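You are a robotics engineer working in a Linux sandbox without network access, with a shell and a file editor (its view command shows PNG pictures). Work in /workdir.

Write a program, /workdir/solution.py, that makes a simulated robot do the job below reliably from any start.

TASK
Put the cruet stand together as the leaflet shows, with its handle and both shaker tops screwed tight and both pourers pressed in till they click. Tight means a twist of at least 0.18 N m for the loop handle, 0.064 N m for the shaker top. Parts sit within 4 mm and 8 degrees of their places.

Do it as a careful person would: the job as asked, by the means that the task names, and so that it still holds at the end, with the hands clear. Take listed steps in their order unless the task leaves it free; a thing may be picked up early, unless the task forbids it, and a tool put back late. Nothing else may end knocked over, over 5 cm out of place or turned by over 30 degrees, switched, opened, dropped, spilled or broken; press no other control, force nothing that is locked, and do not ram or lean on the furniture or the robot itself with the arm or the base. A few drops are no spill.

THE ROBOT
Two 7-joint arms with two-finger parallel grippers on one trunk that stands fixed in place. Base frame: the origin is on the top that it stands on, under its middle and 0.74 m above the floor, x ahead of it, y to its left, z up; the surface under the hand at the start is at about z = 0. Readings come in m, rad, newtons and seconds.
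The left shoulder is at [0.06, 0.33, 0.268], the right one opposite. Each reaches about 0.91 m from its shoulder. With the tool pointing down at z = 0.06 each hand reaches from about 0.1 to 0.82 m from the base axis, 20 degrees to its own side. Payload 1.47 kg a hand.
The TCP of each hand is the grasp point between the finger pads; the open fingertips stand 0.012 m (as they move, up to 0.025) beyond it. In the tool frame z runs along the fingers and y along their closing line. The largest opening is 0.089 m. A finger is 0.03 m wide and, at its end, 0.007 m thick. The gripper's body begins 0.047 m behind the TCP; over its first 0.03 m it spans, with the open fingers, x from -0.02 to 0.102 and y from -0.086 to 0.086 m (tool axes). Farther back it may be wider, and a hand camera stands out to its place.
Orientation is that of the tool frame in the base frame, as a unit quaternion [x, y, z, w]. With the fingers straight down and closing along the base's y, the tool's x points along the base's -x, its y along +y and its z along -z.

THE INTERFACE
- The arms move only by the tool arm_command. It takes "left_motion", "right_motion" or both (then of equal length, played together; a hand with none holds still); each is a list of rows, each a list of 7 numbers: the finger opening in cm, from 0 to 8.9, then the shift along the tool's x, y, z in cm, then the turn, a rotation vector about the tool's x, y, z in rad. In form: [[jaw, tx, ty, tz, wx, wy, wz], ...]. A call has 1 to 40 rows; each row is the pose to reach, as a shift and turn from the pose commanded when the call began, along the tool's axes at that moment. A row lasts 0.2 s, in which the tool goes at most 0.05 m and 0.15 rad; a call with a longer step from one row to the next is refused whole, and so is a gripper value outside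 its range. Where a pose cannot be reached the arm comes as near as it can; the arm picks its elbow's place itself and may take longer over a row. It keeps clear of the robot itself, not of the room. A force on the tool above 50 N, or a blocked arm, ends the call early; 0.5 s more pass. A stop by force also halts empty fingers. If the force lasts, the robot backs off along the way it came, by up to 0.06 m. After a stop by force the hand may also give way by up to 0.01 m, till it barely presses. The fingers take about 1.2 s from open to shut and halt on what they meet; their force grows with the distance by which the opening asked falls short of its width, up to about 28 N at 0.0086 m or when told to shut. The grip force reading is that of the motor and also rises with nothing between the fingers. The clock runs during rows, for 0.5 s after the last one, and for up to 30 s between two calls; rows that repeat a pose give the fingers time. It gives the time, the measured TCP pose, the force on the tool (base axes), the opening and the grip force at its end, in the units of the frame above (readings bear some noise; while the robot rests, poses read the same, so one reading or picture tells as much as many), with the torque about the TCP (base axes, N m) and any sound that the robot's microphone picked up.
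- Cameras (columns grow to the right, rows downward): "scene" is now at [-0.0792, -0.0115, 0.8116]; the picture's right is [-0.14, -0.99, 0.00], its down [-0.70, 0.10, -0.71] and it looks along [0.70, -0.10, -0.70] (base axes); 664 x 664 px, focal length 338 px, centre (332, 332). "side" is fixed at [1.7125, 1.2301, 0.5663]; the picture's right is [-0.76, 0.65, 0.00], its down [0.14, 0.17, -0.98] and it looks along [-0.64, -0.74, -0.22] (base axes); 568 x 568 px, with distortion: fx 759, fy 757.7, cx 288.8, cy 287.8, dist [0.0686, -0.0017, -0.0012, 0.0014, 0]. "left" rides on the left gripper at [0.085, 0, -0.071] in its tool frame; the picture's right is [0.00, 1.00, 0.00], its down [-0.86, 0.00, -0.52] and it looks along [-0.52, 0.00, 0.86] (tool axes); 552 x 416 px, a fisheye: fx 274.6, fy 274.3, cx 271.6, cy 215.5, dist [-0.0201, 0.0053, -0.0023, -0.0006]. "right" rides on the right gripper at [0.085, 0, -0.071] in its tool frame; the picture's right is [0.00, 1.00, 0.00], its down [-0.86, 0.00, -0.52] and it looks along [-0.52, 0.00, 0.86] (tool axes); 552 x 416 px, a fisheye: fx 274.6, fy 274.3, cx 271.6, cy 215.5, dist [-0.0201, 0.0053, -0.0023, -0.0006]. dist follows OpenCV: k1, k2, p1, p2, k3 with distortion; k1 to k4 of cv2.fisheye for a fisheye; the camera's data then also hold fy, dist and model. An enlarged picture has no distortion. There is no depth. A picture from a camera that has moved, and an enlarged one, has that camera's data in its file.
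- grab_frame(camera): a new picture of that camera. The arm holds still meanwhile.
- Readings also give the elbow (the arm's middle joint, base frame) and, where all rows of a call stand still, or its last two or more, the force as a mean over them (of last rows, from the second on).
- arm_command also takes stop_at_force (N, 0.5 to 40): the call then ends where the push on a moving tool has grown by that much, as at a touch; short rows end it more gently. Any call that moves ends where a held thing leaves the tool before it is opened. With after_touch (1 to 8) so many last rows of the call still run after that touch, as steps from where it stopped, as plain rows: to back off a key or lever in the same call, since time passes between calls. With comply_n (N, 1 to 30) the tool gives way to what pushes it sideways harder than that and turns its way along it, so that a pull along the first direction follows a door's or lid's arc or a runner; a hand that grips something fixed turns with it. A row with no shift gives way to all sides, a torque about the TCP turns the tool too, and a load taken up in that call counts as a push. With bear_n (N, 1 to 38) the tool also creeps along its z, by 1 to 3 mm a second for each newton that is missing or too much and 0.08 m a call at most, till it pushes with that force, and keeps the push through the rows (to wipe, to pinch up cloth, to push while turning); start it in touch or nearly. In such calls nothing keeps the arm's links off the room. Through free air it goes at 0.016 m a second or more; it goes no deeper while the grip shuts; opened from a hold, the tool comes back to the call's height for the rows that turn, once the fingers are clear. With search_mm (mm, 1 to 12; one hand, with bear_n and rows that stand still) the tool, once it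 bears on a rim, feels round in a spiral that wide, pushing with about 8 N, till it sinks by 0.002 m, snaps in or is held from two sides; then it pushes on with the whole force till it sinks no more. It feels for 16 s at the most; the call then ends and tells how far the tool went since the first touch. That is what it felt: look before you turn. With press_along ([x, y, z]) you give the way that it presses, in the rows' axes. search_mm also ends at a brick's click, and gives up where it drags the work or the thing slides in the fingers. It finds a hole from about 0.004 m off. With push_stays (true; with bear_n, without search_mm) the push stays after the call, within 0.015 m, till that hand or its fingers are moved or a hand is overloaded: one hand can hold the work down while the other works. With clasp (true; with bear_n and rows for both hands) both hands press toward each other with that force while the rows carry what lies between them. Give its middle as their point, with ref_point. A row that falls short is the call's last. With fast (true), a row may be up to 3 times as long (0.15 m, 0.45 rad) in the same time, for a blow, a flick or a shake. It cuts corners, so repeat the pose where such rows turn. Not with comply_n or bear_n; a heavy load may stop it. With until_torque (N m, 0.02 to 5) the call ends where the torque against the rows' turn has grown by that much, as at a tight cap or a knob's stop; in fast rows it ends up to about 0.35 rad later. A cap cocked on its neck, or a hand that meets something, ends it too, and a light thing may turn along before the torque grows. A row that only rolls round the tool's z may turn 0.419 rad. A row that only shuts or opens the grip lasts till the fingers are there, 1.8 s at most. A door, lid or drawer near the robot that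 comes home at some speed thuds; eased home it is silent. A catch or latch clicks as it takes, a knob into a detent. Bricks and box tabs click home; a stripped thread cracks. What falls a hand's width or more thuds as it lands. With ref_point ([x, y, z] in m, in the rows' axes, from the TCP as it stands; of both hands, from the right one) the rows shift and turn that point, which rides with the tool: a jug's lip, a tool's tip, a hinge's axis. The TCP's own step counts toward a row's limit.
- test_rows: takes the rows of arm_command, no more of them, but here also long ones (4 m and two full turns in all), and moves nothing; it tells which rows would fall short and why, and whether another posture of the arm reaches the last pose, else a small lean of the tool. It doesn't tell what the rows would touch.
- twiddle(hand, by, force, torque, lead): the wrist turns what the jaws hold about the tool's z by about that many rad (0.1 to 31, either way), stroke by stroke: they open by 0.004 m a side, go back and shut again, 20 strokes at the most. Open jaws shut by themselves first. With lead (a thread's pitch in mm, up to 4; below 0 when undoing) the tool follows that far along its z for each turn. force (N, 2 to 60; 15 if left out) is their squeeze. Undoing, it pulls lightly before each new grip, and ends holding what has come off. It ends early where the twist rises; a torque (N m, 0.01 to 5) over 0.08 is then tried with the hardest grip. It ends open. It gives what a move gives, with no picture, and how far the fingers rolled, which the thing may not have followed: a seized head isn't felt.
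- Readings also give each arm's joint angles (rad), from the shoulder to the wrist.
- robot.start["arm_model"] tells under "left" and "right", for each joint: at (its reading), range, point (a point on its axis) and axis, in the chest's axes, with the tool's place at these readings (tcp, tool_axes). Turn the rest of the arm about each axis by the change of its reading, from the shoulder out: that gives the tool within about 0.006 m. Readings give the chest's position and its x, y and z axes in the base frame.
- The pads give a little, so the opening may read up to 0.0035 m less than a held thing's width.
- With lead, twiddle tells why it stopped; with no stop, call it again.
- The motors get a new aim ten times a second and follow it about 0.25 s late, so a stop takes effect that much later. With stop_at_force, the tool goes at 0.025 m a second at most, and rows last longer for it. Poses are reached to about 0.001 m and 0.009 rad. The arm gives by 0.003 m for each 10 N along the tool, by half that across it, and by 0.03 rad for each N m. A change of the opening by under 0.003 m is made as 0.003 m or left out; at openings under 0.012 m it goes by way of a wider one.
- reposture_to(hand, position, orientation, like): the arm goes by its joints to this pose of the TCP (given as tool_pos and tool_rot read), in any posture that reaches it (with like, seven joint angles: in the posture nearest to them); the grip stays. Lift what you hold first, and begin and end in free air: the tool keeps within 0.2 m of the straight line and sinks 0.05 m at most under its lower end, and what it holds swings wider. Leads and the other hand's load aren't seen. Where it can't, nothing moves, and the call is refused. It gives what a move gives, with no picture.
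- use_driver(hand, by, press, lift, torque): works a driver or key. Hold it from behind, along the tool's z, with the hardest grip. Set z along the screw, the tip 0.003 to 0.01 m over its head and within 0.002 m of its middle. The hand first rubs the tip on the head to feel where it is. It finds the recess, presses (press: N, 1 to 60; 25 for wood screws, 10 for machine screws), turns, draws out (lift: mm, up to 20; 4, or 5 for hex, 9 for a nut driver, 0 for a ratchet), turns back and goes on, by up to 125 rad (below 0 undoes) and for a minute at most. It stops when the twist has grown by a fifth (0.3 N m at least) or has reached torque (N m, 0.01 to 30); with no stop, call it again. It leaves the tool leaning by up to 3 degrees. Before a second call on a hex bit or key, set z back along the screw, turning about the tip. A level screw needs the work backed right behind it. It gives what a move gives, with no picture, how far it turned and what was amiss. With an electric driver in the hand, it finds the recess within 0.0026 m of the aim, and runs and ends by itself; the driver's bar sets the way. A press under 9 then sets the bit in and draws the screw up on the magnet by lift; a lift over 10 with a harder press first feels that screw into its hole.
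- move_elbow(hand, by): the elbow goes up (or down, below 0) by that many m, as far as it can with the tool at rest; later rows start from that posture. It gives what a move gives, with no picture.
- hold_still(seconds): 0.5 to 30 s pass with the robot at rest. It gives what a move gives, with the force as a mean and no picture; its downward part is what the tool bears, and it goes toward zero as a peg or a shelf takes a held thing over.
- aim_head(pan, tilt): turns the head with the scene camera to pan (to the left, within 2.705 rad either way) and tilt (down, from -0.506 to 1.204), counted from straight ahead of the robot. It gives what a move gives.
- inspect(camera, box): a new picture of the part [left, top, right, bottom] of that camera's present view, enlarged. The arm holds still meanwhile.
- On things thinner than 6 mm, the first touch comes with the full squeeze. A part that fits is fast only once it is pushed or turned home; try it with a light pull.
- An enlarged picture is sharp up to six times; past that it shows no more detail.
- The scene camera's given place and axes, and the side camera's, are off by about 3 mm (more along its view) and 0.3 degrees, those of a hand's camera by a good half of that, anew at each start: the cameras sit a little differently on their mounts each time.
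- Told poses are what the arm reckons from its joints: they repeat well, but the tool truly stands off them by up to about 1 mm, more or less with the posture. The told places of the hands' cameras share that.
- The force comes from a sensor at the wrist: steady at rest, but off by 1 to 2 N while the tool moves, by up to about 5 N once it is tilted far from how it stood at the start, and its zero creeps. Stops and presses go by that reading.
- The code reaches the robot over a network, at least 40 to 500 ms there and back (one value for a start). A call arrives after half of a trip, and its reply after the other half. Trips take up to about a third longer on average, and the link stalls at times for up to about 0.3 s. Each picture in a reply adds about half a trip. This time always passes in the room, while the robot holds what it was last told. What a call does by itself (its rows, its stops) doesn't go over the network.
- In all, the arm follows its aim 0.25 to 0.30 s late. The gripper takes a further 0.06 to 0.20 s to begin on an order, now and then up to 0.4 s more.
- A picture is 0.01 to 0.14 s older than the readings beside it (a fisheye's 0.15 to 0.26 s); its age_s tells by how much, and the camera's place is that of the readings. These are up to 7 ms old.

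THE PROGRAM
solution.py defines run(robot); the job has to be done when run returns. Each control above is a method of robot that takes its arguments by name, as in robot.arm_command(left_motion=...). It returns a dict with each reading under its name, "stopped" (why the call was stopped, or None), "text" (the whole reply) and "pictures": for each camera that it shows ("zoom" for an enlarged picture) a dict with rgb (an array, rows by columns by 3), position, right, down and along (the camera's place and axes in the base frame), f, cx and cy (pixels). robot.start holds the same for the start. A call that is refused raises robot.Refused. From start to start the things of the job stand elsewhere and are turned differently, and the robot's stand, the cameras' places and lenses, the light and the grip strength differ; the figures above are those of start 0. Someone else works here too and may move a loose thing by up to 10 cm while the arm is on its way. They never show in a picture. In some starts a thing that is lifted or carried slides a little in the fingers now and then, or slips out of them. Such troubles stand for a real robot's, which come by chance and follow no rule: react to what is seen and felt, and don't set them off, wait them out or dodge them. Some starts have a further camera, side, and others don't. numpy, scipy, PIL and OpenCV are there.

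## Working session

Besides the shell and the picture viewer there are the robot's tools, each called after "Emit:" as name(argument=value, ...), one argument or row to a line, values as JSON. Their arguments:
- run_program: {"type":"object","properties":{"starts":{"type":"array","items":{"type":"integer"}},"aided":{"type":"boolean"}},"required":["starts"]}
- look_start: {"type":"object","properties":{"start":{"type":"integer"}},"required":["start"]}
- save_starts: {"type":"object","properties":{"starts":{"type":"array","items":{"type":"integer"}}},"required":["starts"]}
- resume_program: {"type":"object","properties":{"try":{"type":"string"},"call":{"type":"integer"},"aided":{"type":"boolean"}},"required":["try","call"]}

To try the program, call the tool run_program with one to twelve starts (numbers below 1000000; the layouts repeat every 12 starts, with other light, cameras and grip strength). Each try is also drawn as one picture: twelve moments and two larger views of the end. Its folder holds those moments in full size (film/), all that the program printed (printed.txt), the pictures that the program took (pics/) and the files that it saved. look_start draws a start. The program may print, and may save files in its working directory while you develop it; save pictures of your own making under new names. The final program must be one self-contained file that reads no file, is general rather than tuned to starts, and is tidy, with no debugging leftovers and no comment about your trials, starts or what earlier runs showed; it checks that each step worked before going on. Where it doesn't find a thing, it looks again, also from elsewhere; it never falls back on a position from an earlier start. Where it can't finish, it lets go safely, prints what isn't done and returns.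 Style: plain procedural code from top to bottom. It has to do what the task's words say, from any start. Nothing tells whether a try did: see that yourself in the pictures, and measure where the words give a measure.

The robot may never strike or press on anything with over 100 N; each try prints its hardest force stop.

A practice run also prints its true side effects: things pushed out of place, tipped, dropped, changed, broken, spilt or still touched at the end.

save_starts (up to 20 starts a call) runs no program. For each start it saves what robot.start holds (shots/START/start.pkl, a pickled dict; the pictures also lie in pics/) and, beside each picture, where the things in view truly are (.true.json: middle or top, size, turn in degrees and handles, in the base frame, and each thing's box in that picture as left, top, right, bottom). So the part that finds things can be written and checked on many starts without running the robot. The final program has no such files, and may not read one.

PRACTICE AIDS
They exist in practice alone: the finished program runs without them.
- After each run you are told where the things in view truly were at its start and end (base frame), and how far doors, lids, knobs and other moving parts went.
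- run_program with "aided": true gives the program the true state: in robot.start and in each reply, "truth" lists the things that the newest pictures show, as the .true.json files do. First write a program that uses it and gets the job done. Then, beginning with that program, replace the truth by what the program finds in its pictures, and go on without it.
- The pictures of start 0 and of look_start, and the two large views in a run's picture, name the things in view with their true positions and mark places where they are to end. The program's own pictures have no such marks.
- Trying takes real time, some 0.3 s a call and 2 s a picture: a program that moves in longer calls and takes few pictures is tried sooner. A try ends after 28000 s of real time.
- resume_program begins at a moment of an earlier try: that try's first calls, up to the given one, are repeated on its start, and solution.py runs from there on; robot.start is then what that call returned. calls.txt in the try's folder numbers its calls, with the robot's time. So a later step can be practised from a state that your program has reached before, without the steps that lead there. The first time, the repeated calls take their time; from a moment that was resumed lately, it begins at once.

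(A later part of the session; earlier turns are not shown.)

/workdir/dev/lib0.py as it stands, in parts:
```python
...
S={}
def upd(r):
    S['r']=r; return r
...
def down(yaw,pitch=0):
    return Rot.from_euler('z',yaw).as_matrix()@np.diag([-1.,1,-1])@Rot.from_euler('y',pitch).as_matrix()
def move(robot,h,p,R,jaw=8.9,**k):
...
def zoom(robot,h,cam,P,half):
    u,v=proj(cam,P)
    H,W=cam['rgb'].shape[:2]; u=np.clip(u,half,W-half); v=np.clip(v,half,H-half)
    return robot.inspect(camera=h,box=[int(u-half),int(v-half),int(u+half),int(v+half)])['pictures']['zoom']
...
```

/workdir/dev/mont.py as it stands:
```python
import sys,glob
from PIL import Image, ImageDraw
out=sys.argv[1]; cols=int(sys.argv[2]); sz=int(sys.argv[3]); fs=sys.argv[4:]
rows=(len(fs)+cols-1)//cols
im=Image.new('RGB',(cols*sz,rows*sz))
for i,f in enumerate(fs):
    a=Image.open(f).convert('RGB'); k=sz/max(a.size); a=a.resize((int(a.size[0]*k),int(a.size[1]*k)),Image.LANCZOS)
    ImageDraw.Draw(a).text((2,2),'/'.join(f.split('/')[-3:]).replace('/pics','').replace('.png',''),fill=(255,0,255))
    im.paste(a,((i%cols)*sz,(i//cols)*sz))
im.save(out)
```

Emit:
run_program(
  starts=[0],
  aided=true,
)

```text
start 0: the program ran to its end; ended at 25 s after 46 calls; force stops 0; side effects: none; picture: runs/004_start0/film.png
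truly, at the start (base frame, m): cruet stand dish middle [0.567, -0.191, 0.044], turned -154.0 degrees; ring carrier middle [0.497, -0.463, 0.038], turned 78.0 degrees; oil cruet middle [0.66, -0.443, 0.059], turned 78.0 degrees; vinegar cruet middle [0.447, 0.105, 0.059], turned 90.0 degrees; salt shaker middle [0.547, 0.105, 0.035], turned 90.0 degrees; pepper shaker middle [0.642, -0.521, 0.035], turned 78.0 degrees; toothpick holder middle [0.637, 0.1, 0.038], turned 90.0 degrees; loop handle middle [0.568, -0.581, 0.052], turned 78.0 degrees; pourer middle [0.484, 0.172, 0.016], turned -130.0 degrees; pourer middle [0.447, 0.282, 0.016], turned -134.0 degrees; shaker top middle [0.542, 0.334, 0.009], turned -163.0 degrees; shaker top middle [0.647, 0.332, 0.009], turned 12.0 degrees; right cruet tray middle [0.547, 0.175, 0.008], turned 90.0 degrees; cruet leaflet middle [0.222, -0.08, 0.133], turned 88.0 degrees; red staff t-shirt middle [0.513, 0.487, 0.044], its own corners (two of the hem, then the upper outer ends) [[0.521, 0.392, 0.005], [0.494, 0.497, 0.002], [0.642, 0.406, 0.012], [0.453, 0.417, 0.001]], the middle of its top edge [0.545, 0.597, 0.005], 12% lying open
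truly, at the end (base frame, m): cruet stand dish middle [0.567, -0.191, 0.044], turned -154.0 degrees; ring carrier middle [0.497, -0.463, 0.038], turned 78.0 degrees; oil cruet middle [0.66, -0.443, 0.059], turned 78.0 degrees; vinegar cruet middle [0.447, 0.105, 0.059], turned 90.0 degrees; salt shaker middle [0.547, 0.105, 0.035], turned 90.0 degrees; pepper shaker middle [0.642, -0.521, 0.035], turned 78.0 degrees; toothpick holder middle [0.637, 0.1, 0.038], turned 90.0 degrees; loop handle middle [0.568, -0.581, 0.052], turned 78.0 degrees; pourer middle [0.484, 0.172, 0.016], turned -130.0 degrees; pourer middle [0.447, 0.282, 0.016], turned -134.0 degrees; shaker top middle [0.542, 0.334, 0.009], turned -163.0 degrees; shaker top middle [0.647, 0.332, 0.009], turned 12.0 degrees; right cruet tray middle [0.547, 0.175, 0.008], turned 90.0 degrees; left cruet tray middle [0.546, -0.494, 0.01], turned 78.0 degrees; red staff t-shirt middle [0.513, 0.487, 0.044], its own corners (two of the hem, then the upper outer ends) [[0.521, 0.392, 0.005], [0.494, 0.497, 0.002], [0.642, 0.406, 0.012], [0.453, 0.417, 0.001]], the middle of its top edge [0.545, 0.597, 0.005], 12% lying open; yellow pump head middle [0.51, 0.243, -0.23], turned 90.0 degrees
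0.0, 1.0, 0.0], [0.0, 0.0, 1.0]]
head pan, tilt: [-0.141, 0.778]
22.1 left [0.5723, 0.1893, 0.1468] [2.4, -1.634, -1.204, 1.799, -1.546, 1.946, -3.063] [0.3089, 0.4921, 0.2681] None
22.9 left [0.5723, 0.1892, 0.1467] [2.4, -1.634, -1.204, 1.799, -1.546, 1.946, -3.063] [0.3089, 0.4921, 0.2681] None
time: 22.9
left_tool_pos: [0.5723, 0.1892, 0.1467]
left_tool_rot: [0.467, 0.884, -0.001, -0.002]
left_ft_force: [-0.1, 0.0, 0.0]
left_ft_torque: [0.01, -0.01, 0.0]
left_gripper_width: 0.0323
left_gripper_force: 0.1
left_joint angles: [2.4, -1.634, -1.204, 1.799, -1.546, 1.946, -3.063]
left_elbow: [0.3089, 0.4921, 0.2681]
left hand out of reach, approached as far as the arm can: row 1 (row 1: joint 7 at its end (1 is at the shoulder); short by 0.038 m and 0.14 rad)
right_tool_pos: [0.5681, -0.5808, 0.1497]
right_tool_rot: [0.104, 0.995, 0.0, 0.003]
right_ft_force: [0.0, -0.2, 0.3]
right_ft_torque: [0.03, 0.0, -0.01]
right_gripper_width: 0.0889
right_gripper_force: 0.0
right_joint angles: [-1.218, 0.581, 0.922, 1.737, -0.518, 1.082, -3.058]
right_elbow: [0.164, -0.4911, 0.4962]
left joints allow a turn about the tool's z of: [0.0, -6.109]
chest position: [-0.0, -0.0001, 0.2679]
chest axes: [[1.0, 0.0, 0.0], [0.0, 1.0, 0.0], [0.0, 0.0, 1.0]]
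head pan, tilt: [-0.141, 0.778]
24.3 left [0.5723, 0.1892, 0.1467] [2.4, -1.634, -1.204, 1.799, -1.546, 1.946, -3.063] [0.3089, 0.4921, 0.2681] None
25.1 left [0.5723, 0.1892, 0.1467] [2.4, -1.634, -1.204, 1.799, -1.546, 1.946, -3.063] [0.3089, 0.4921, 0.2681] None
time: 25.1
left_tool_pos: [0.5723, 0.1892, 0.1467]
left_tool_rot: [0.467, 0.884, -0.001, -0.002]
left_ft_force: [0.0, -0.2, 0.0]
left_ft_torque: [0.03, 0.01, 0.0]
left_gripper_width: 0.0
left_gripper_force: 20.4
left_joint angles: [2.4, -1.634, -1.204, 1.799, -1.546, 1.946, -3.063]
left_elbow: [0.3089, 0.4921, 0.2681]
left hand out of reach, approached as far as the arm can: row 1 (row 1: joint 7 at its end (1 is at the shoulder); short by 0.038 m and 0.14 rad)
right_tool_pos: [0.5681, -0.5808, 0.1497]
right_tool_rot: [0.104, 0.995, 0.0, 0.003]
right_ft_force: [0.0, 0.0, 0.2]
right_ft_torque: [0.0, -0.01, -0.01]
right_gripper_width: 0.0889
right_gripper_force: 0.1
right_joint angles: [-1.218, 0.581, 0.922, 1.737, -0.518, 1.082, -3.058]
right_elbow: [0.164, -0.4911, 0.4962]
left joints allow a turn about the tool's z of: [0.0, -6.109]
chest position: [-0.0, -0.0001, 0.2679]
chest axes: [[1.0, 0.0, 0.0], [0.0, 1.0, 0.0], [0.0, 0.0, 1.0]]
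head pan, tilt: [-0.141, 0.778]
```

```bash
cd /workdir; head -12 runs/004_start0/printed.txt; ls runs/004_start0/pics/*zoom.png | wc -l; python3 dev/mont.py /tmp/m.png 3 500 $(ls runs/004_start0/pics/*zoom.png | head -6);  python3 dev/mont.py /tmp/m2.png 4 400 $(ls runs/004_start0/pics/*zoom.png | tail -n +7|head -13)
```

```text
2.1 left [0.4694, 0.2204, 0.1503] [1.45, -0.126, -1.175, 2.332, -0.154, 0.862, -2.761] [0.1059, 0.352, 0.5611] None
6.4 left [0.5693, 0.1393, 0.1624] [2.555, -1.665, -1.131, 1.731, -1.597, 2.016, -3.061] [0.3309, 0.453, 0.2632] None
7.6 left [0.5711, 0.1835, 0.141] [2.398, -1.613, -1.237, 1.803, -1.531, 1.909, -3.063] [0.309, 0.492, 0.2731] None
11.1 right [0.5508, -0.5598, 0.2492] [0.447, 0.408, -1.063, 1.679, 0.372, 1.276, -3.035] [0.2059, -0.311, 0.527] None
13.5 right [0.5678, -0.5809, 0.1513] [0.401, 0.681, -1.086, 1.717, 0.653, 1.152, -2.229] [0.2662, -0.2932, 0.4803] None
17.1 right [0.5683, -0.5813, 0.1502] [-1.218, 0.581, 0.923, 1.735, -0.518, 1.082, -3.058] [0.164, -0.4911, 0.4962] None
18.1 left [0.5715, 0.1866, 0.1444] [2.4, -1.625, -1.218, 1.801, -1.539, 1.93, -3.06] [0.31, 0.492, 0.2698] None
18.9 left [0.572, 0.1892, 0.1471] [2.398, -1.635, -1.203, 1.801, -1.546, 1.946, -3.063] [0.3089, 0.4921, 0.2681] None
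time: 18.9
left_tool_pos: [0.572, 0.1892, 0.1471]
left_tool_rot: [0.467, 0.884, -0.001, -0.002]
left_ft_force: [0.0, -0.2, -0.1]
23
```

View /tmp/m.png

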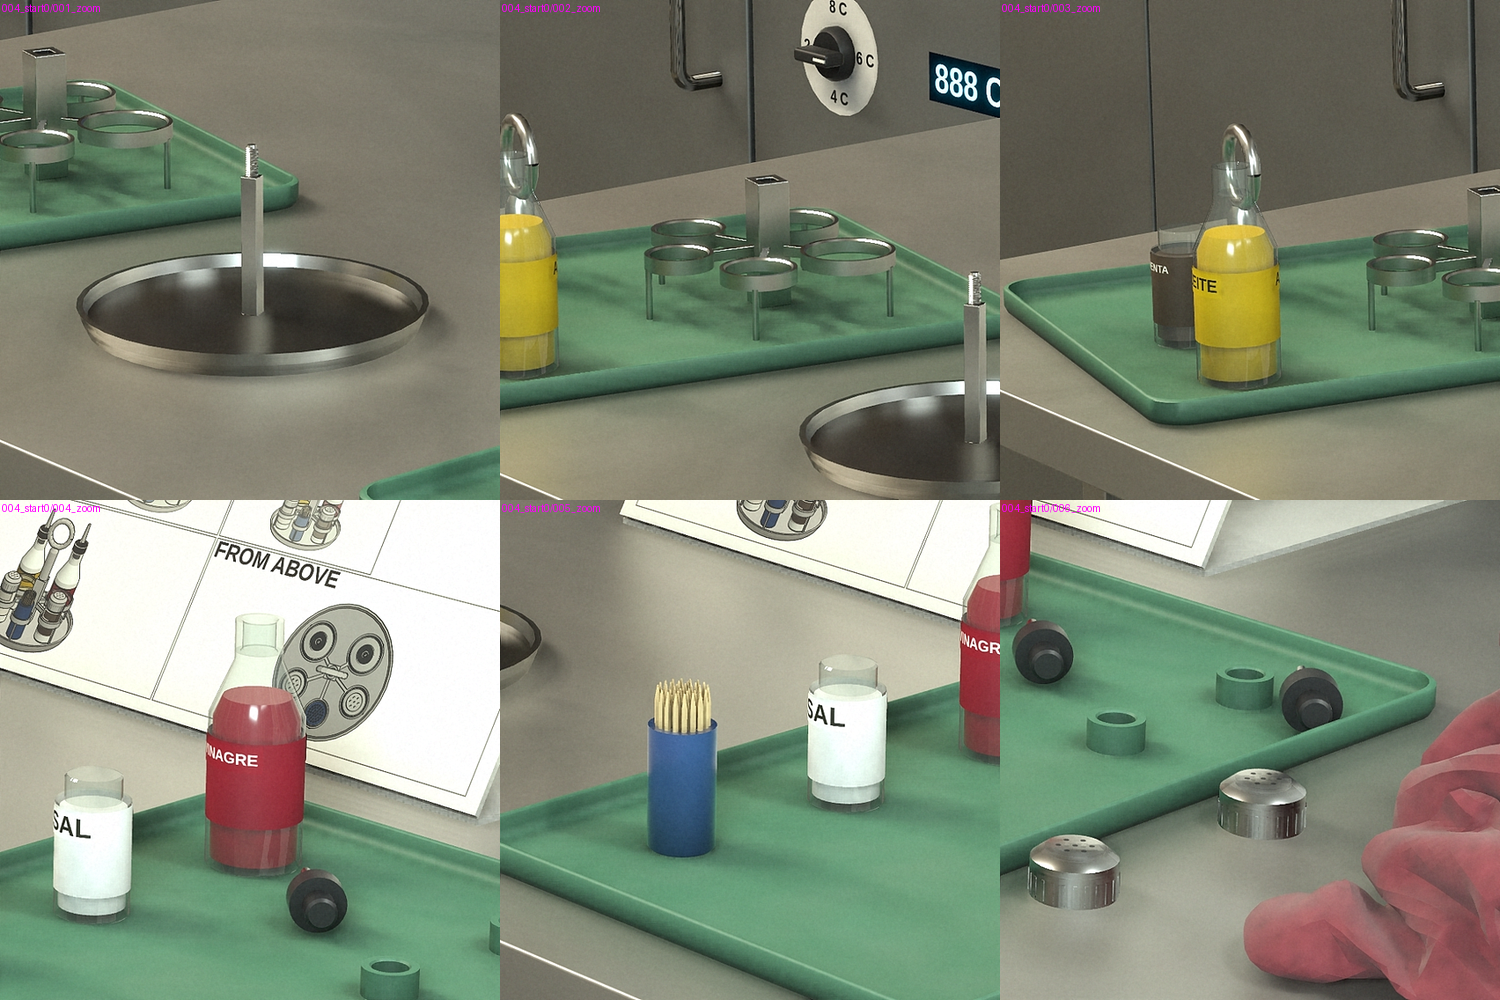

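View /tmp/m2.png

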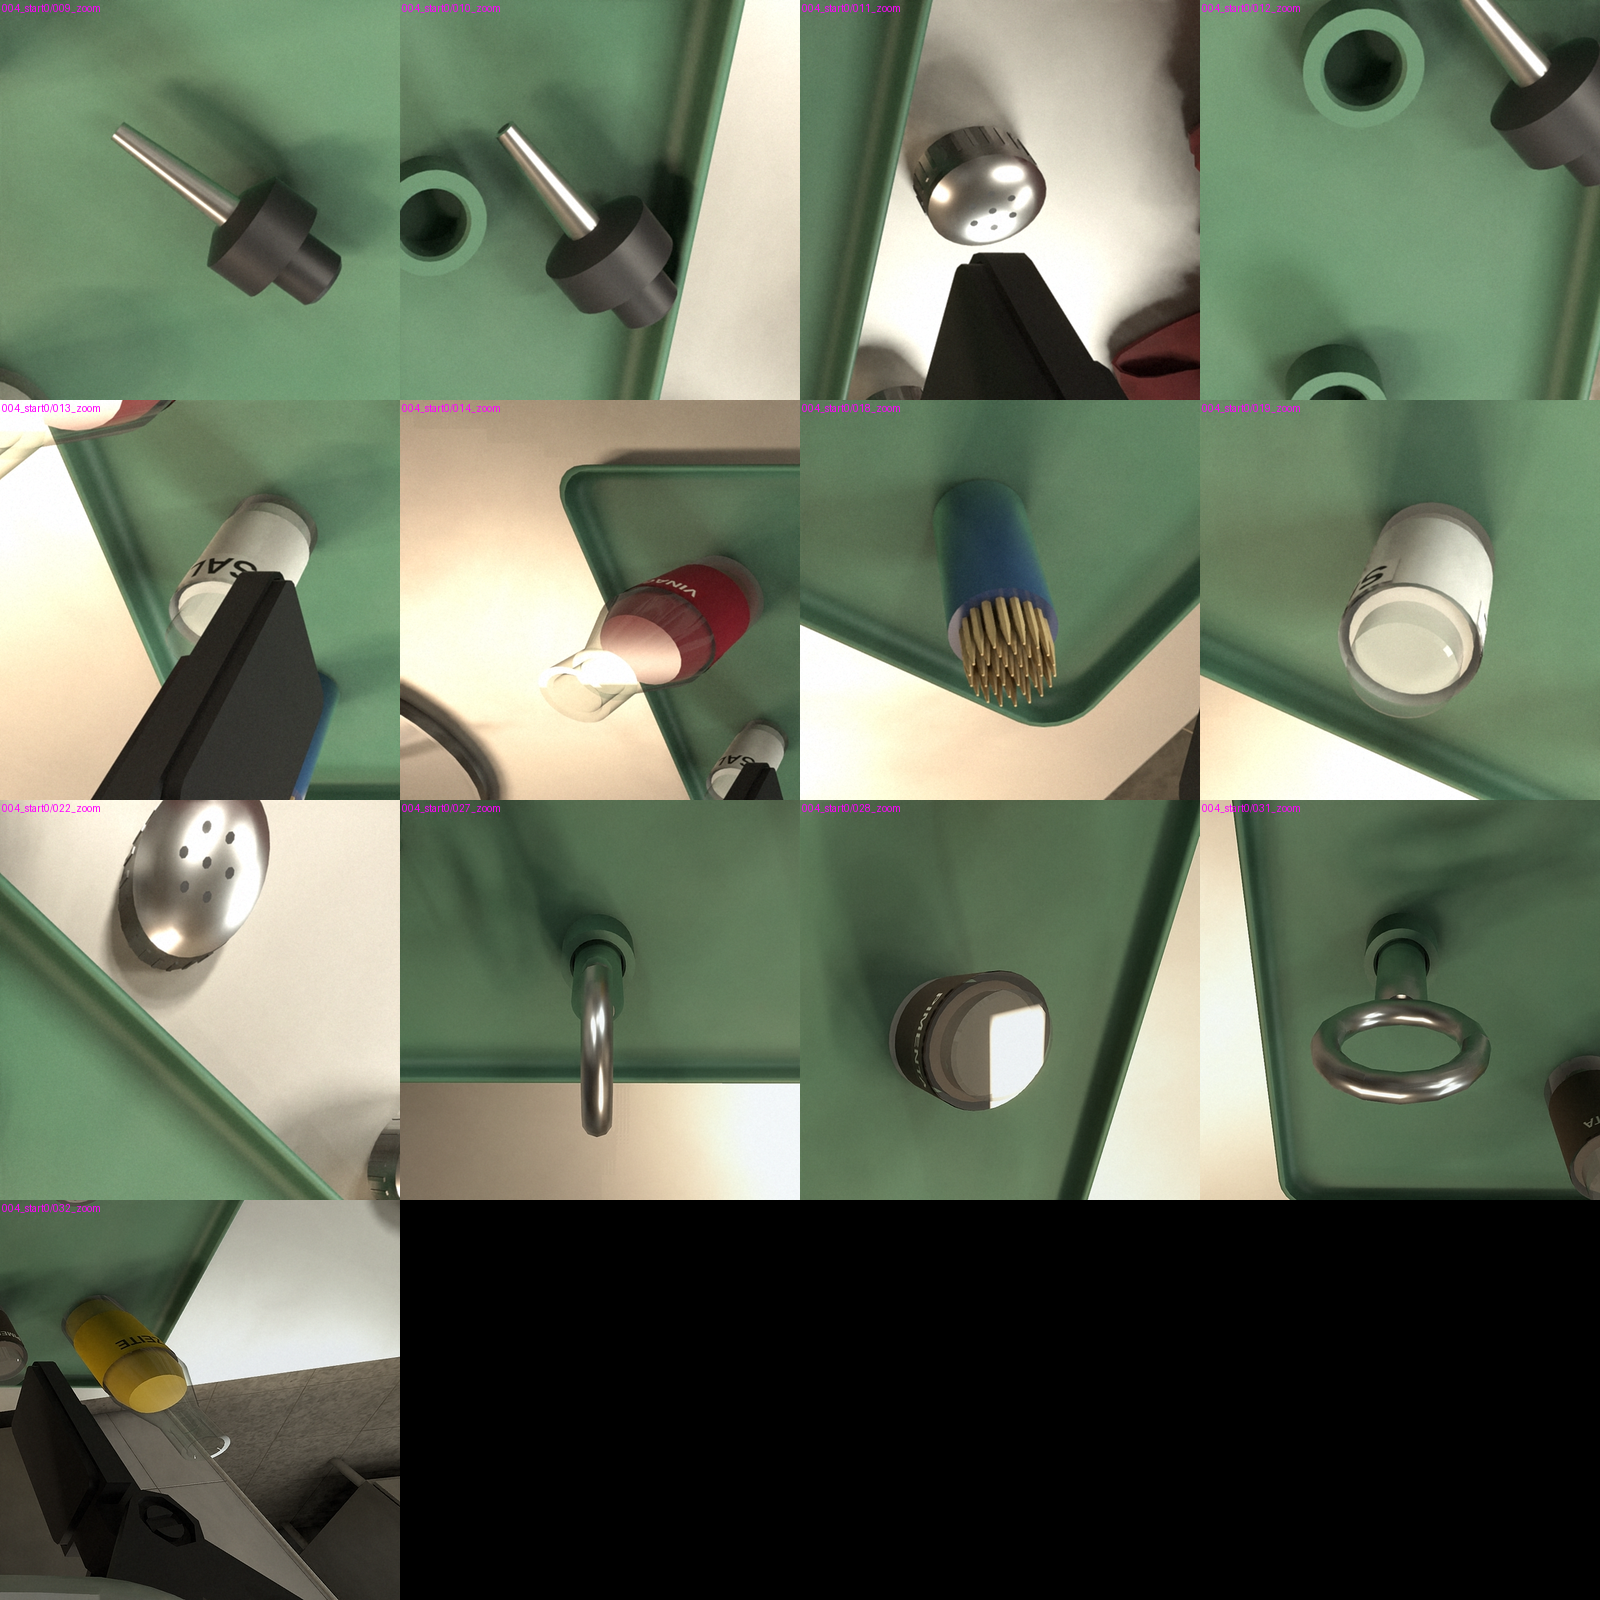

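```bash
cd /workdir; cat > dev/geo.py <<'EOF'
import numpy as np, json, cv2
from PIL import Image
def load(path):
    c=json.load(open(path.replace('.png','.json')))
    for k in ('position','right','down','along','dist'):
        if k in c: c[k]=np.array(c[k],float)
    c['rgb']=np.array(Image.open(path).convert('RGB')); return c
def proj(cam,P):
    d=np.asarray(P,float)-cam['position']; x,y,z=d@cam['right'],d@cam['down'],d@cam['along']
    if cam.get('model')=='fisheye':
        rr=np.hypot(x,y)+1e-12; th=np.arctan2(rr,z); k=cam['dist']
        td=th*(1+k[0]*th**2+k[1]*th**4+k[2]*th**6+k[3]*th**8)
        return np.stack([cam['cx']+cam['f']*td*x/rr,cam['cy']+cam['fy']*td*y/rr],-1)
    return np.stack([cam['cx']+cam['f']*x/z,cam['cy']+cam.get('fy',cam['f'])*y/z],-1)
def rect(cam,o,eu,ev,ur,vr,res,step=10,gain=1):
    us=np.arange(ur[0],ur[1],res); vs=np.arange(vr[1],vr[0],-res)
    U,V=np.meshgrid(us,vs); P=np.array(o)+U[...,None]*1e-3*np.array(eu)+V[...,None]*1e-3*np.array(ev)
    uv=proj(cam,P).astype(np.float32)
    im=cv2.remap(cam['rgb'],uv[...,0],uv[...,1],cv2.INTER_CUBIC)
    im=np.clip(im*float(gain),0,255).astype(np.uint8)
    ov=im.copy()
    for u in range(int(np.ceil(ur[0]/step))*step,int(ur[1]),step):
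        x=int(round((u-ur[0])/res)); cv2.line(ov,(x,0),(x,im.shape[0]),(0,255,255),1)
    for v in range(int(np.ceil(vr[0]/step))*step,int(vr[1]),step):
        y=int(round((vr[1]-v)/res)); cv2.line(ov,(0,y),(im.shape[1],y),(0,255,255),1)
    im=cv2.addWeighted(im,0.7,ov,0.3,0)
    for u in range(int(np.ceil(ur[0]/step))*step,int(ur[1]),step):
        x=int(round((u-ur[0])/res)); cv2.putText(im,str(u),(x+1,10),0,0.35,(255,0,255))
    for v in range(int(np.ceil(vr[0]/step))*step,int(vr[1]),step):
        y=int(round((vr[1]-v)/res)); cv2.putText(im,str(v),(1,y-1),0,0.35,(255,0,255))
    return im
def vert(cam,xy,ur,vr,res,**k):
    o=np.array([xy[0],xy[1],0.]); d=o-cam['position']; d[2]=0; d/=np.linalg.norm(d)
    return rect(cam,o,[d[1],-d[0],0],[0,0,1],ur,vr,res,**k)
def hcat(ims):
    H=max(i.shape[0] for i in ims); return np.hstack([np.pad(i,((0,H-i.shape[0]),(0,4),(0,0))) for i in ims])
def vcat(ims):
    W=max(i.shape[1] for i in ims); return np.vstack([np.pad(i,((0,4),(0,W-i.shape[1]),(0,0))) for i in ims])
def save(p,im): Image.fromarray(im).save(p)
EOF
cd dev; python3 - <<'EOF'
from geo import *
R='../runs/004_start0/pics/'
a=vert(load(R+'001_zoom.png'),(0.567,-0.191),(-90,30),(-25,120),0.2)
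b=vert(load(R+'002_zoom.png'),(0.497,-0.463),(-75,75),(-25,120),0.2)
c=vert(load(R+'004_zoom.png'),(0.447,0.105),(-30,30),(-10,125),0.2)
d=vert(load(R+'005_zoom.png'),(0.547,0.105),(-25,25),(-10,125),0.2)
e=vert(load(R+'005_zoom.png'),(0.637,0.1),(-25,25),(-10,125),0.2)
f=vert(load(R+'006_zoom.png'),(0.542,0.334),(-25,25),(-10,125),0.2)
g=vert(load(R+'003_zoom.png'),(0.568,-0.581),(-30,30),(-10,125),0.2)
save('/tmp/m.png',vcat([hcat([a,b]),hcat([c,d,e,f,g])]))
EOF
```

```text
(no output)
```

View /tmp/m.png

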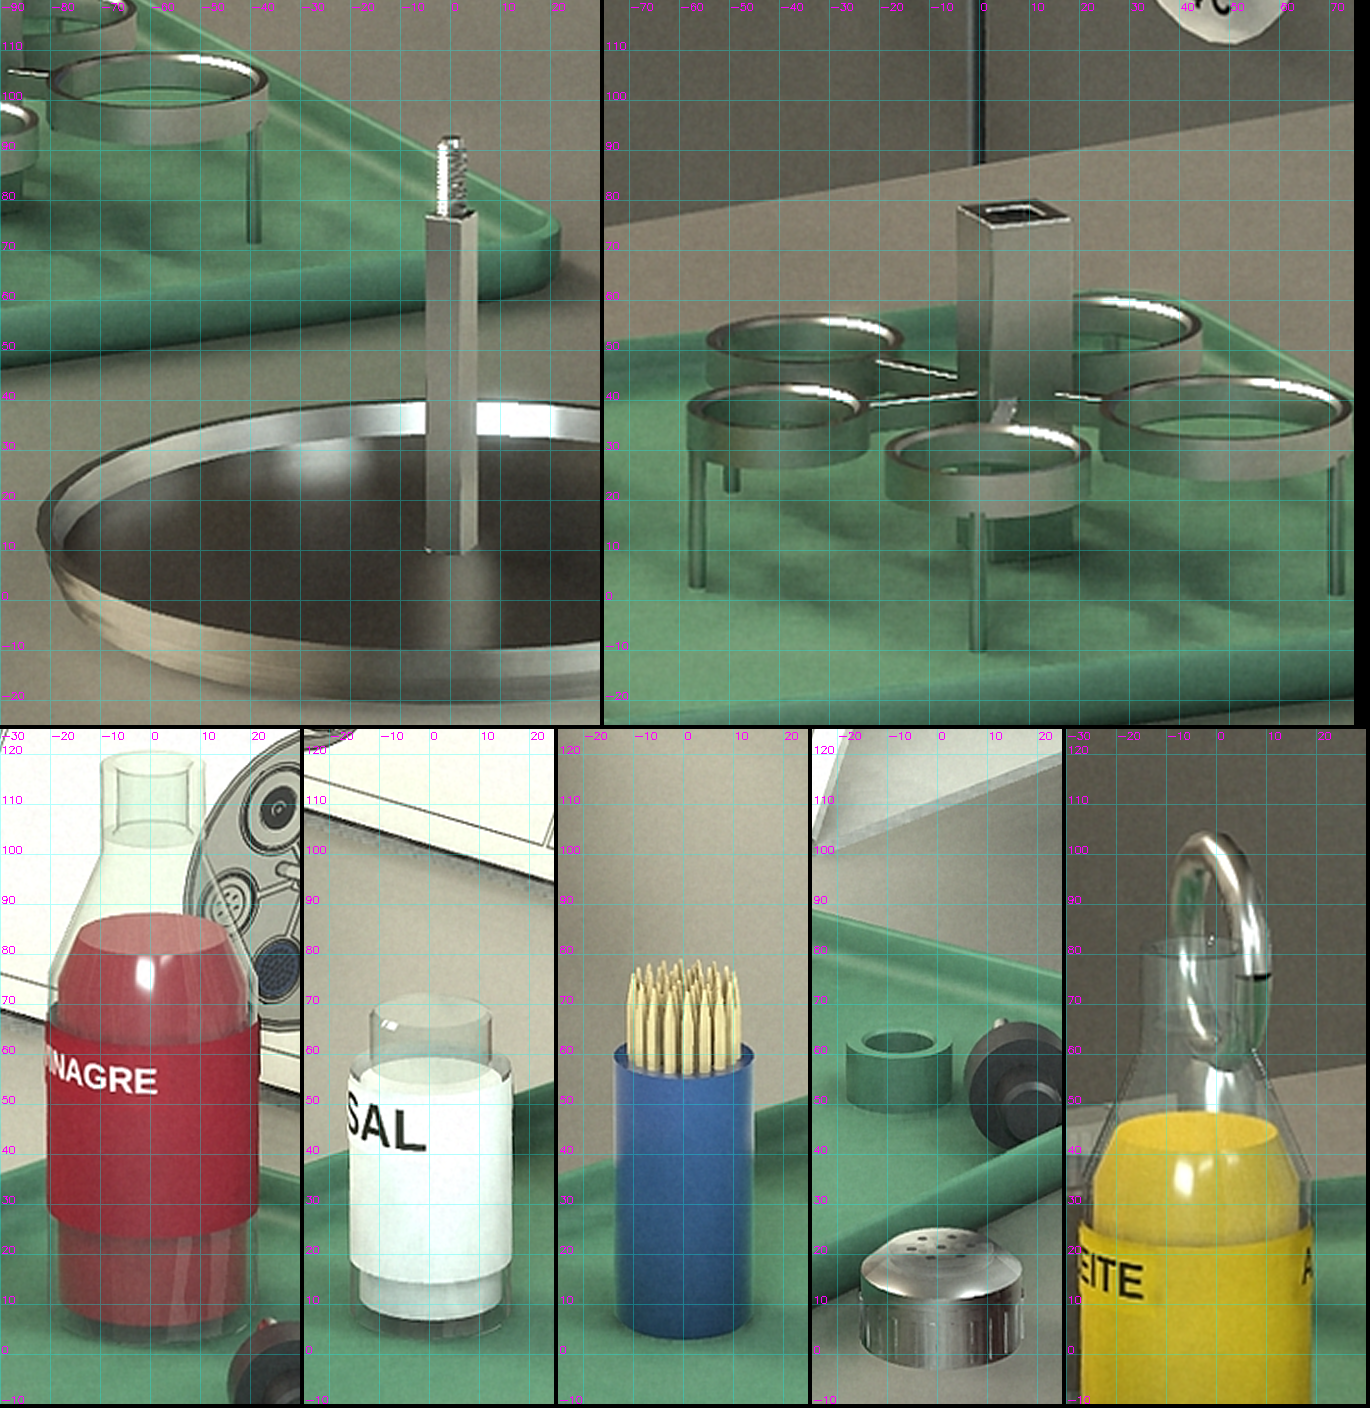

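```bash
cd /workdir/dev; python3 - <<'EOF'
from geo import *
R='../runs/003_start0/pics/'
c=load(R+'026_zoom.png')
y=np.radians(78); eu=np.array([np.cos(y),np.sin(y),0]); ev=np.array([-np.sin(y),np.cos(y),0])
a=rect(c,[0.497,-0.463,0.036],eu,ev,(-80,80),(-80,80),0.2)
b=rect(load(R+'027_zoom.png'),[0.497,-0.463,0.072],eu,ev,(-20,20),(-20,20),0.1,step=5)
y=np.radians(-130); eu=np.array([np.cos(y),np.sin(y),0]); ev=np.array([-np.sin(y),np.cos(y),0])
d=rect(load('../runs/004_start0/pics/009_zoom.png'),[0.484,0.172,0.016],eu,ev,(-35,35),(-20,20),0.1,step=5)
e=rect(load('../runs/004_start0/pics/012_zoom.png'),[0.45,0.255,0.016],[1,0,0],[0,1,0],(-25,25),(-20,20),0.1,step=5)
save('/tmp/m.png',hcat([a,vcat([hcat([b]),d,e])]))
EOF
```

```text
(no output)
```

View /tmp/m.png

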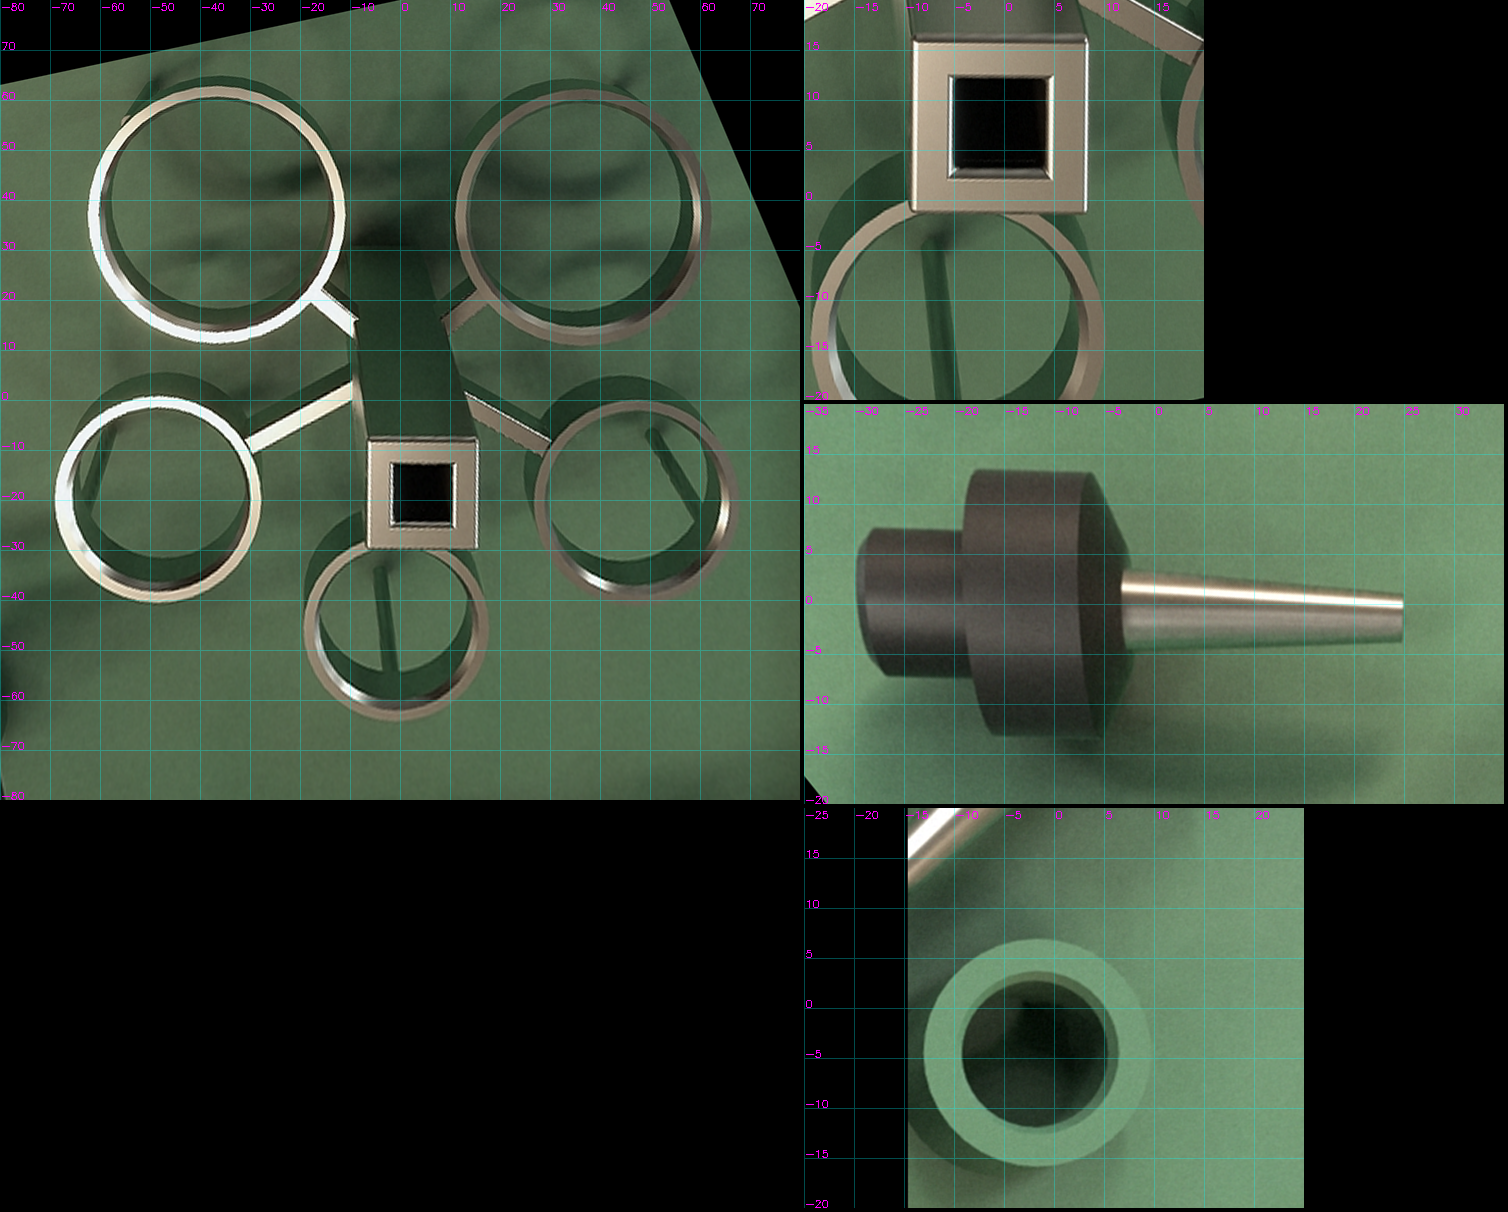

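```bash
cd /workdir; cat dev/lib0.py > solution.py; cat >> solution.py <<'EOF'
def run(robot):
    upd(robot.start)
    side=robot.start['pictures']['side']
    lf=[t for t in robot.start['truth'] if 'leaflet' in t['name']][0]
    zoom(robot,'side',side,np.array(lf['centre'])+[0.06,0,-0.02],60)
    if abs(lf['centre'][1]+0.08)>0.002: return
    a=np.arctan2(1.2301-0.4,1.7125-0.6)
    move(robot,'left',[0.6,0.4,0.42],down(a),8.9)
    for yaw,jaw in ((a,8.9),(a,4.0),(a,3.2),(a,2.4),(a,0.8),(a+np.pi/2,3.2),(a+np.pi/2,8.9),(a+np.pi,3.2)):
        move(robot,'left',[0.6,0.4,0.42],down(yaw),jaw)
        move(robot,'left',[0.6,0.4,0.42],down(yaw),jaw)
        zoom(robot,'side',side,[0.6,0.4,0.49],65)
        robot.grab_frame(camera='left')
        print(S['r']['left_gripper_width'],S['r']['left_tool_rot'])
EOF
```

```text
(no output)
```

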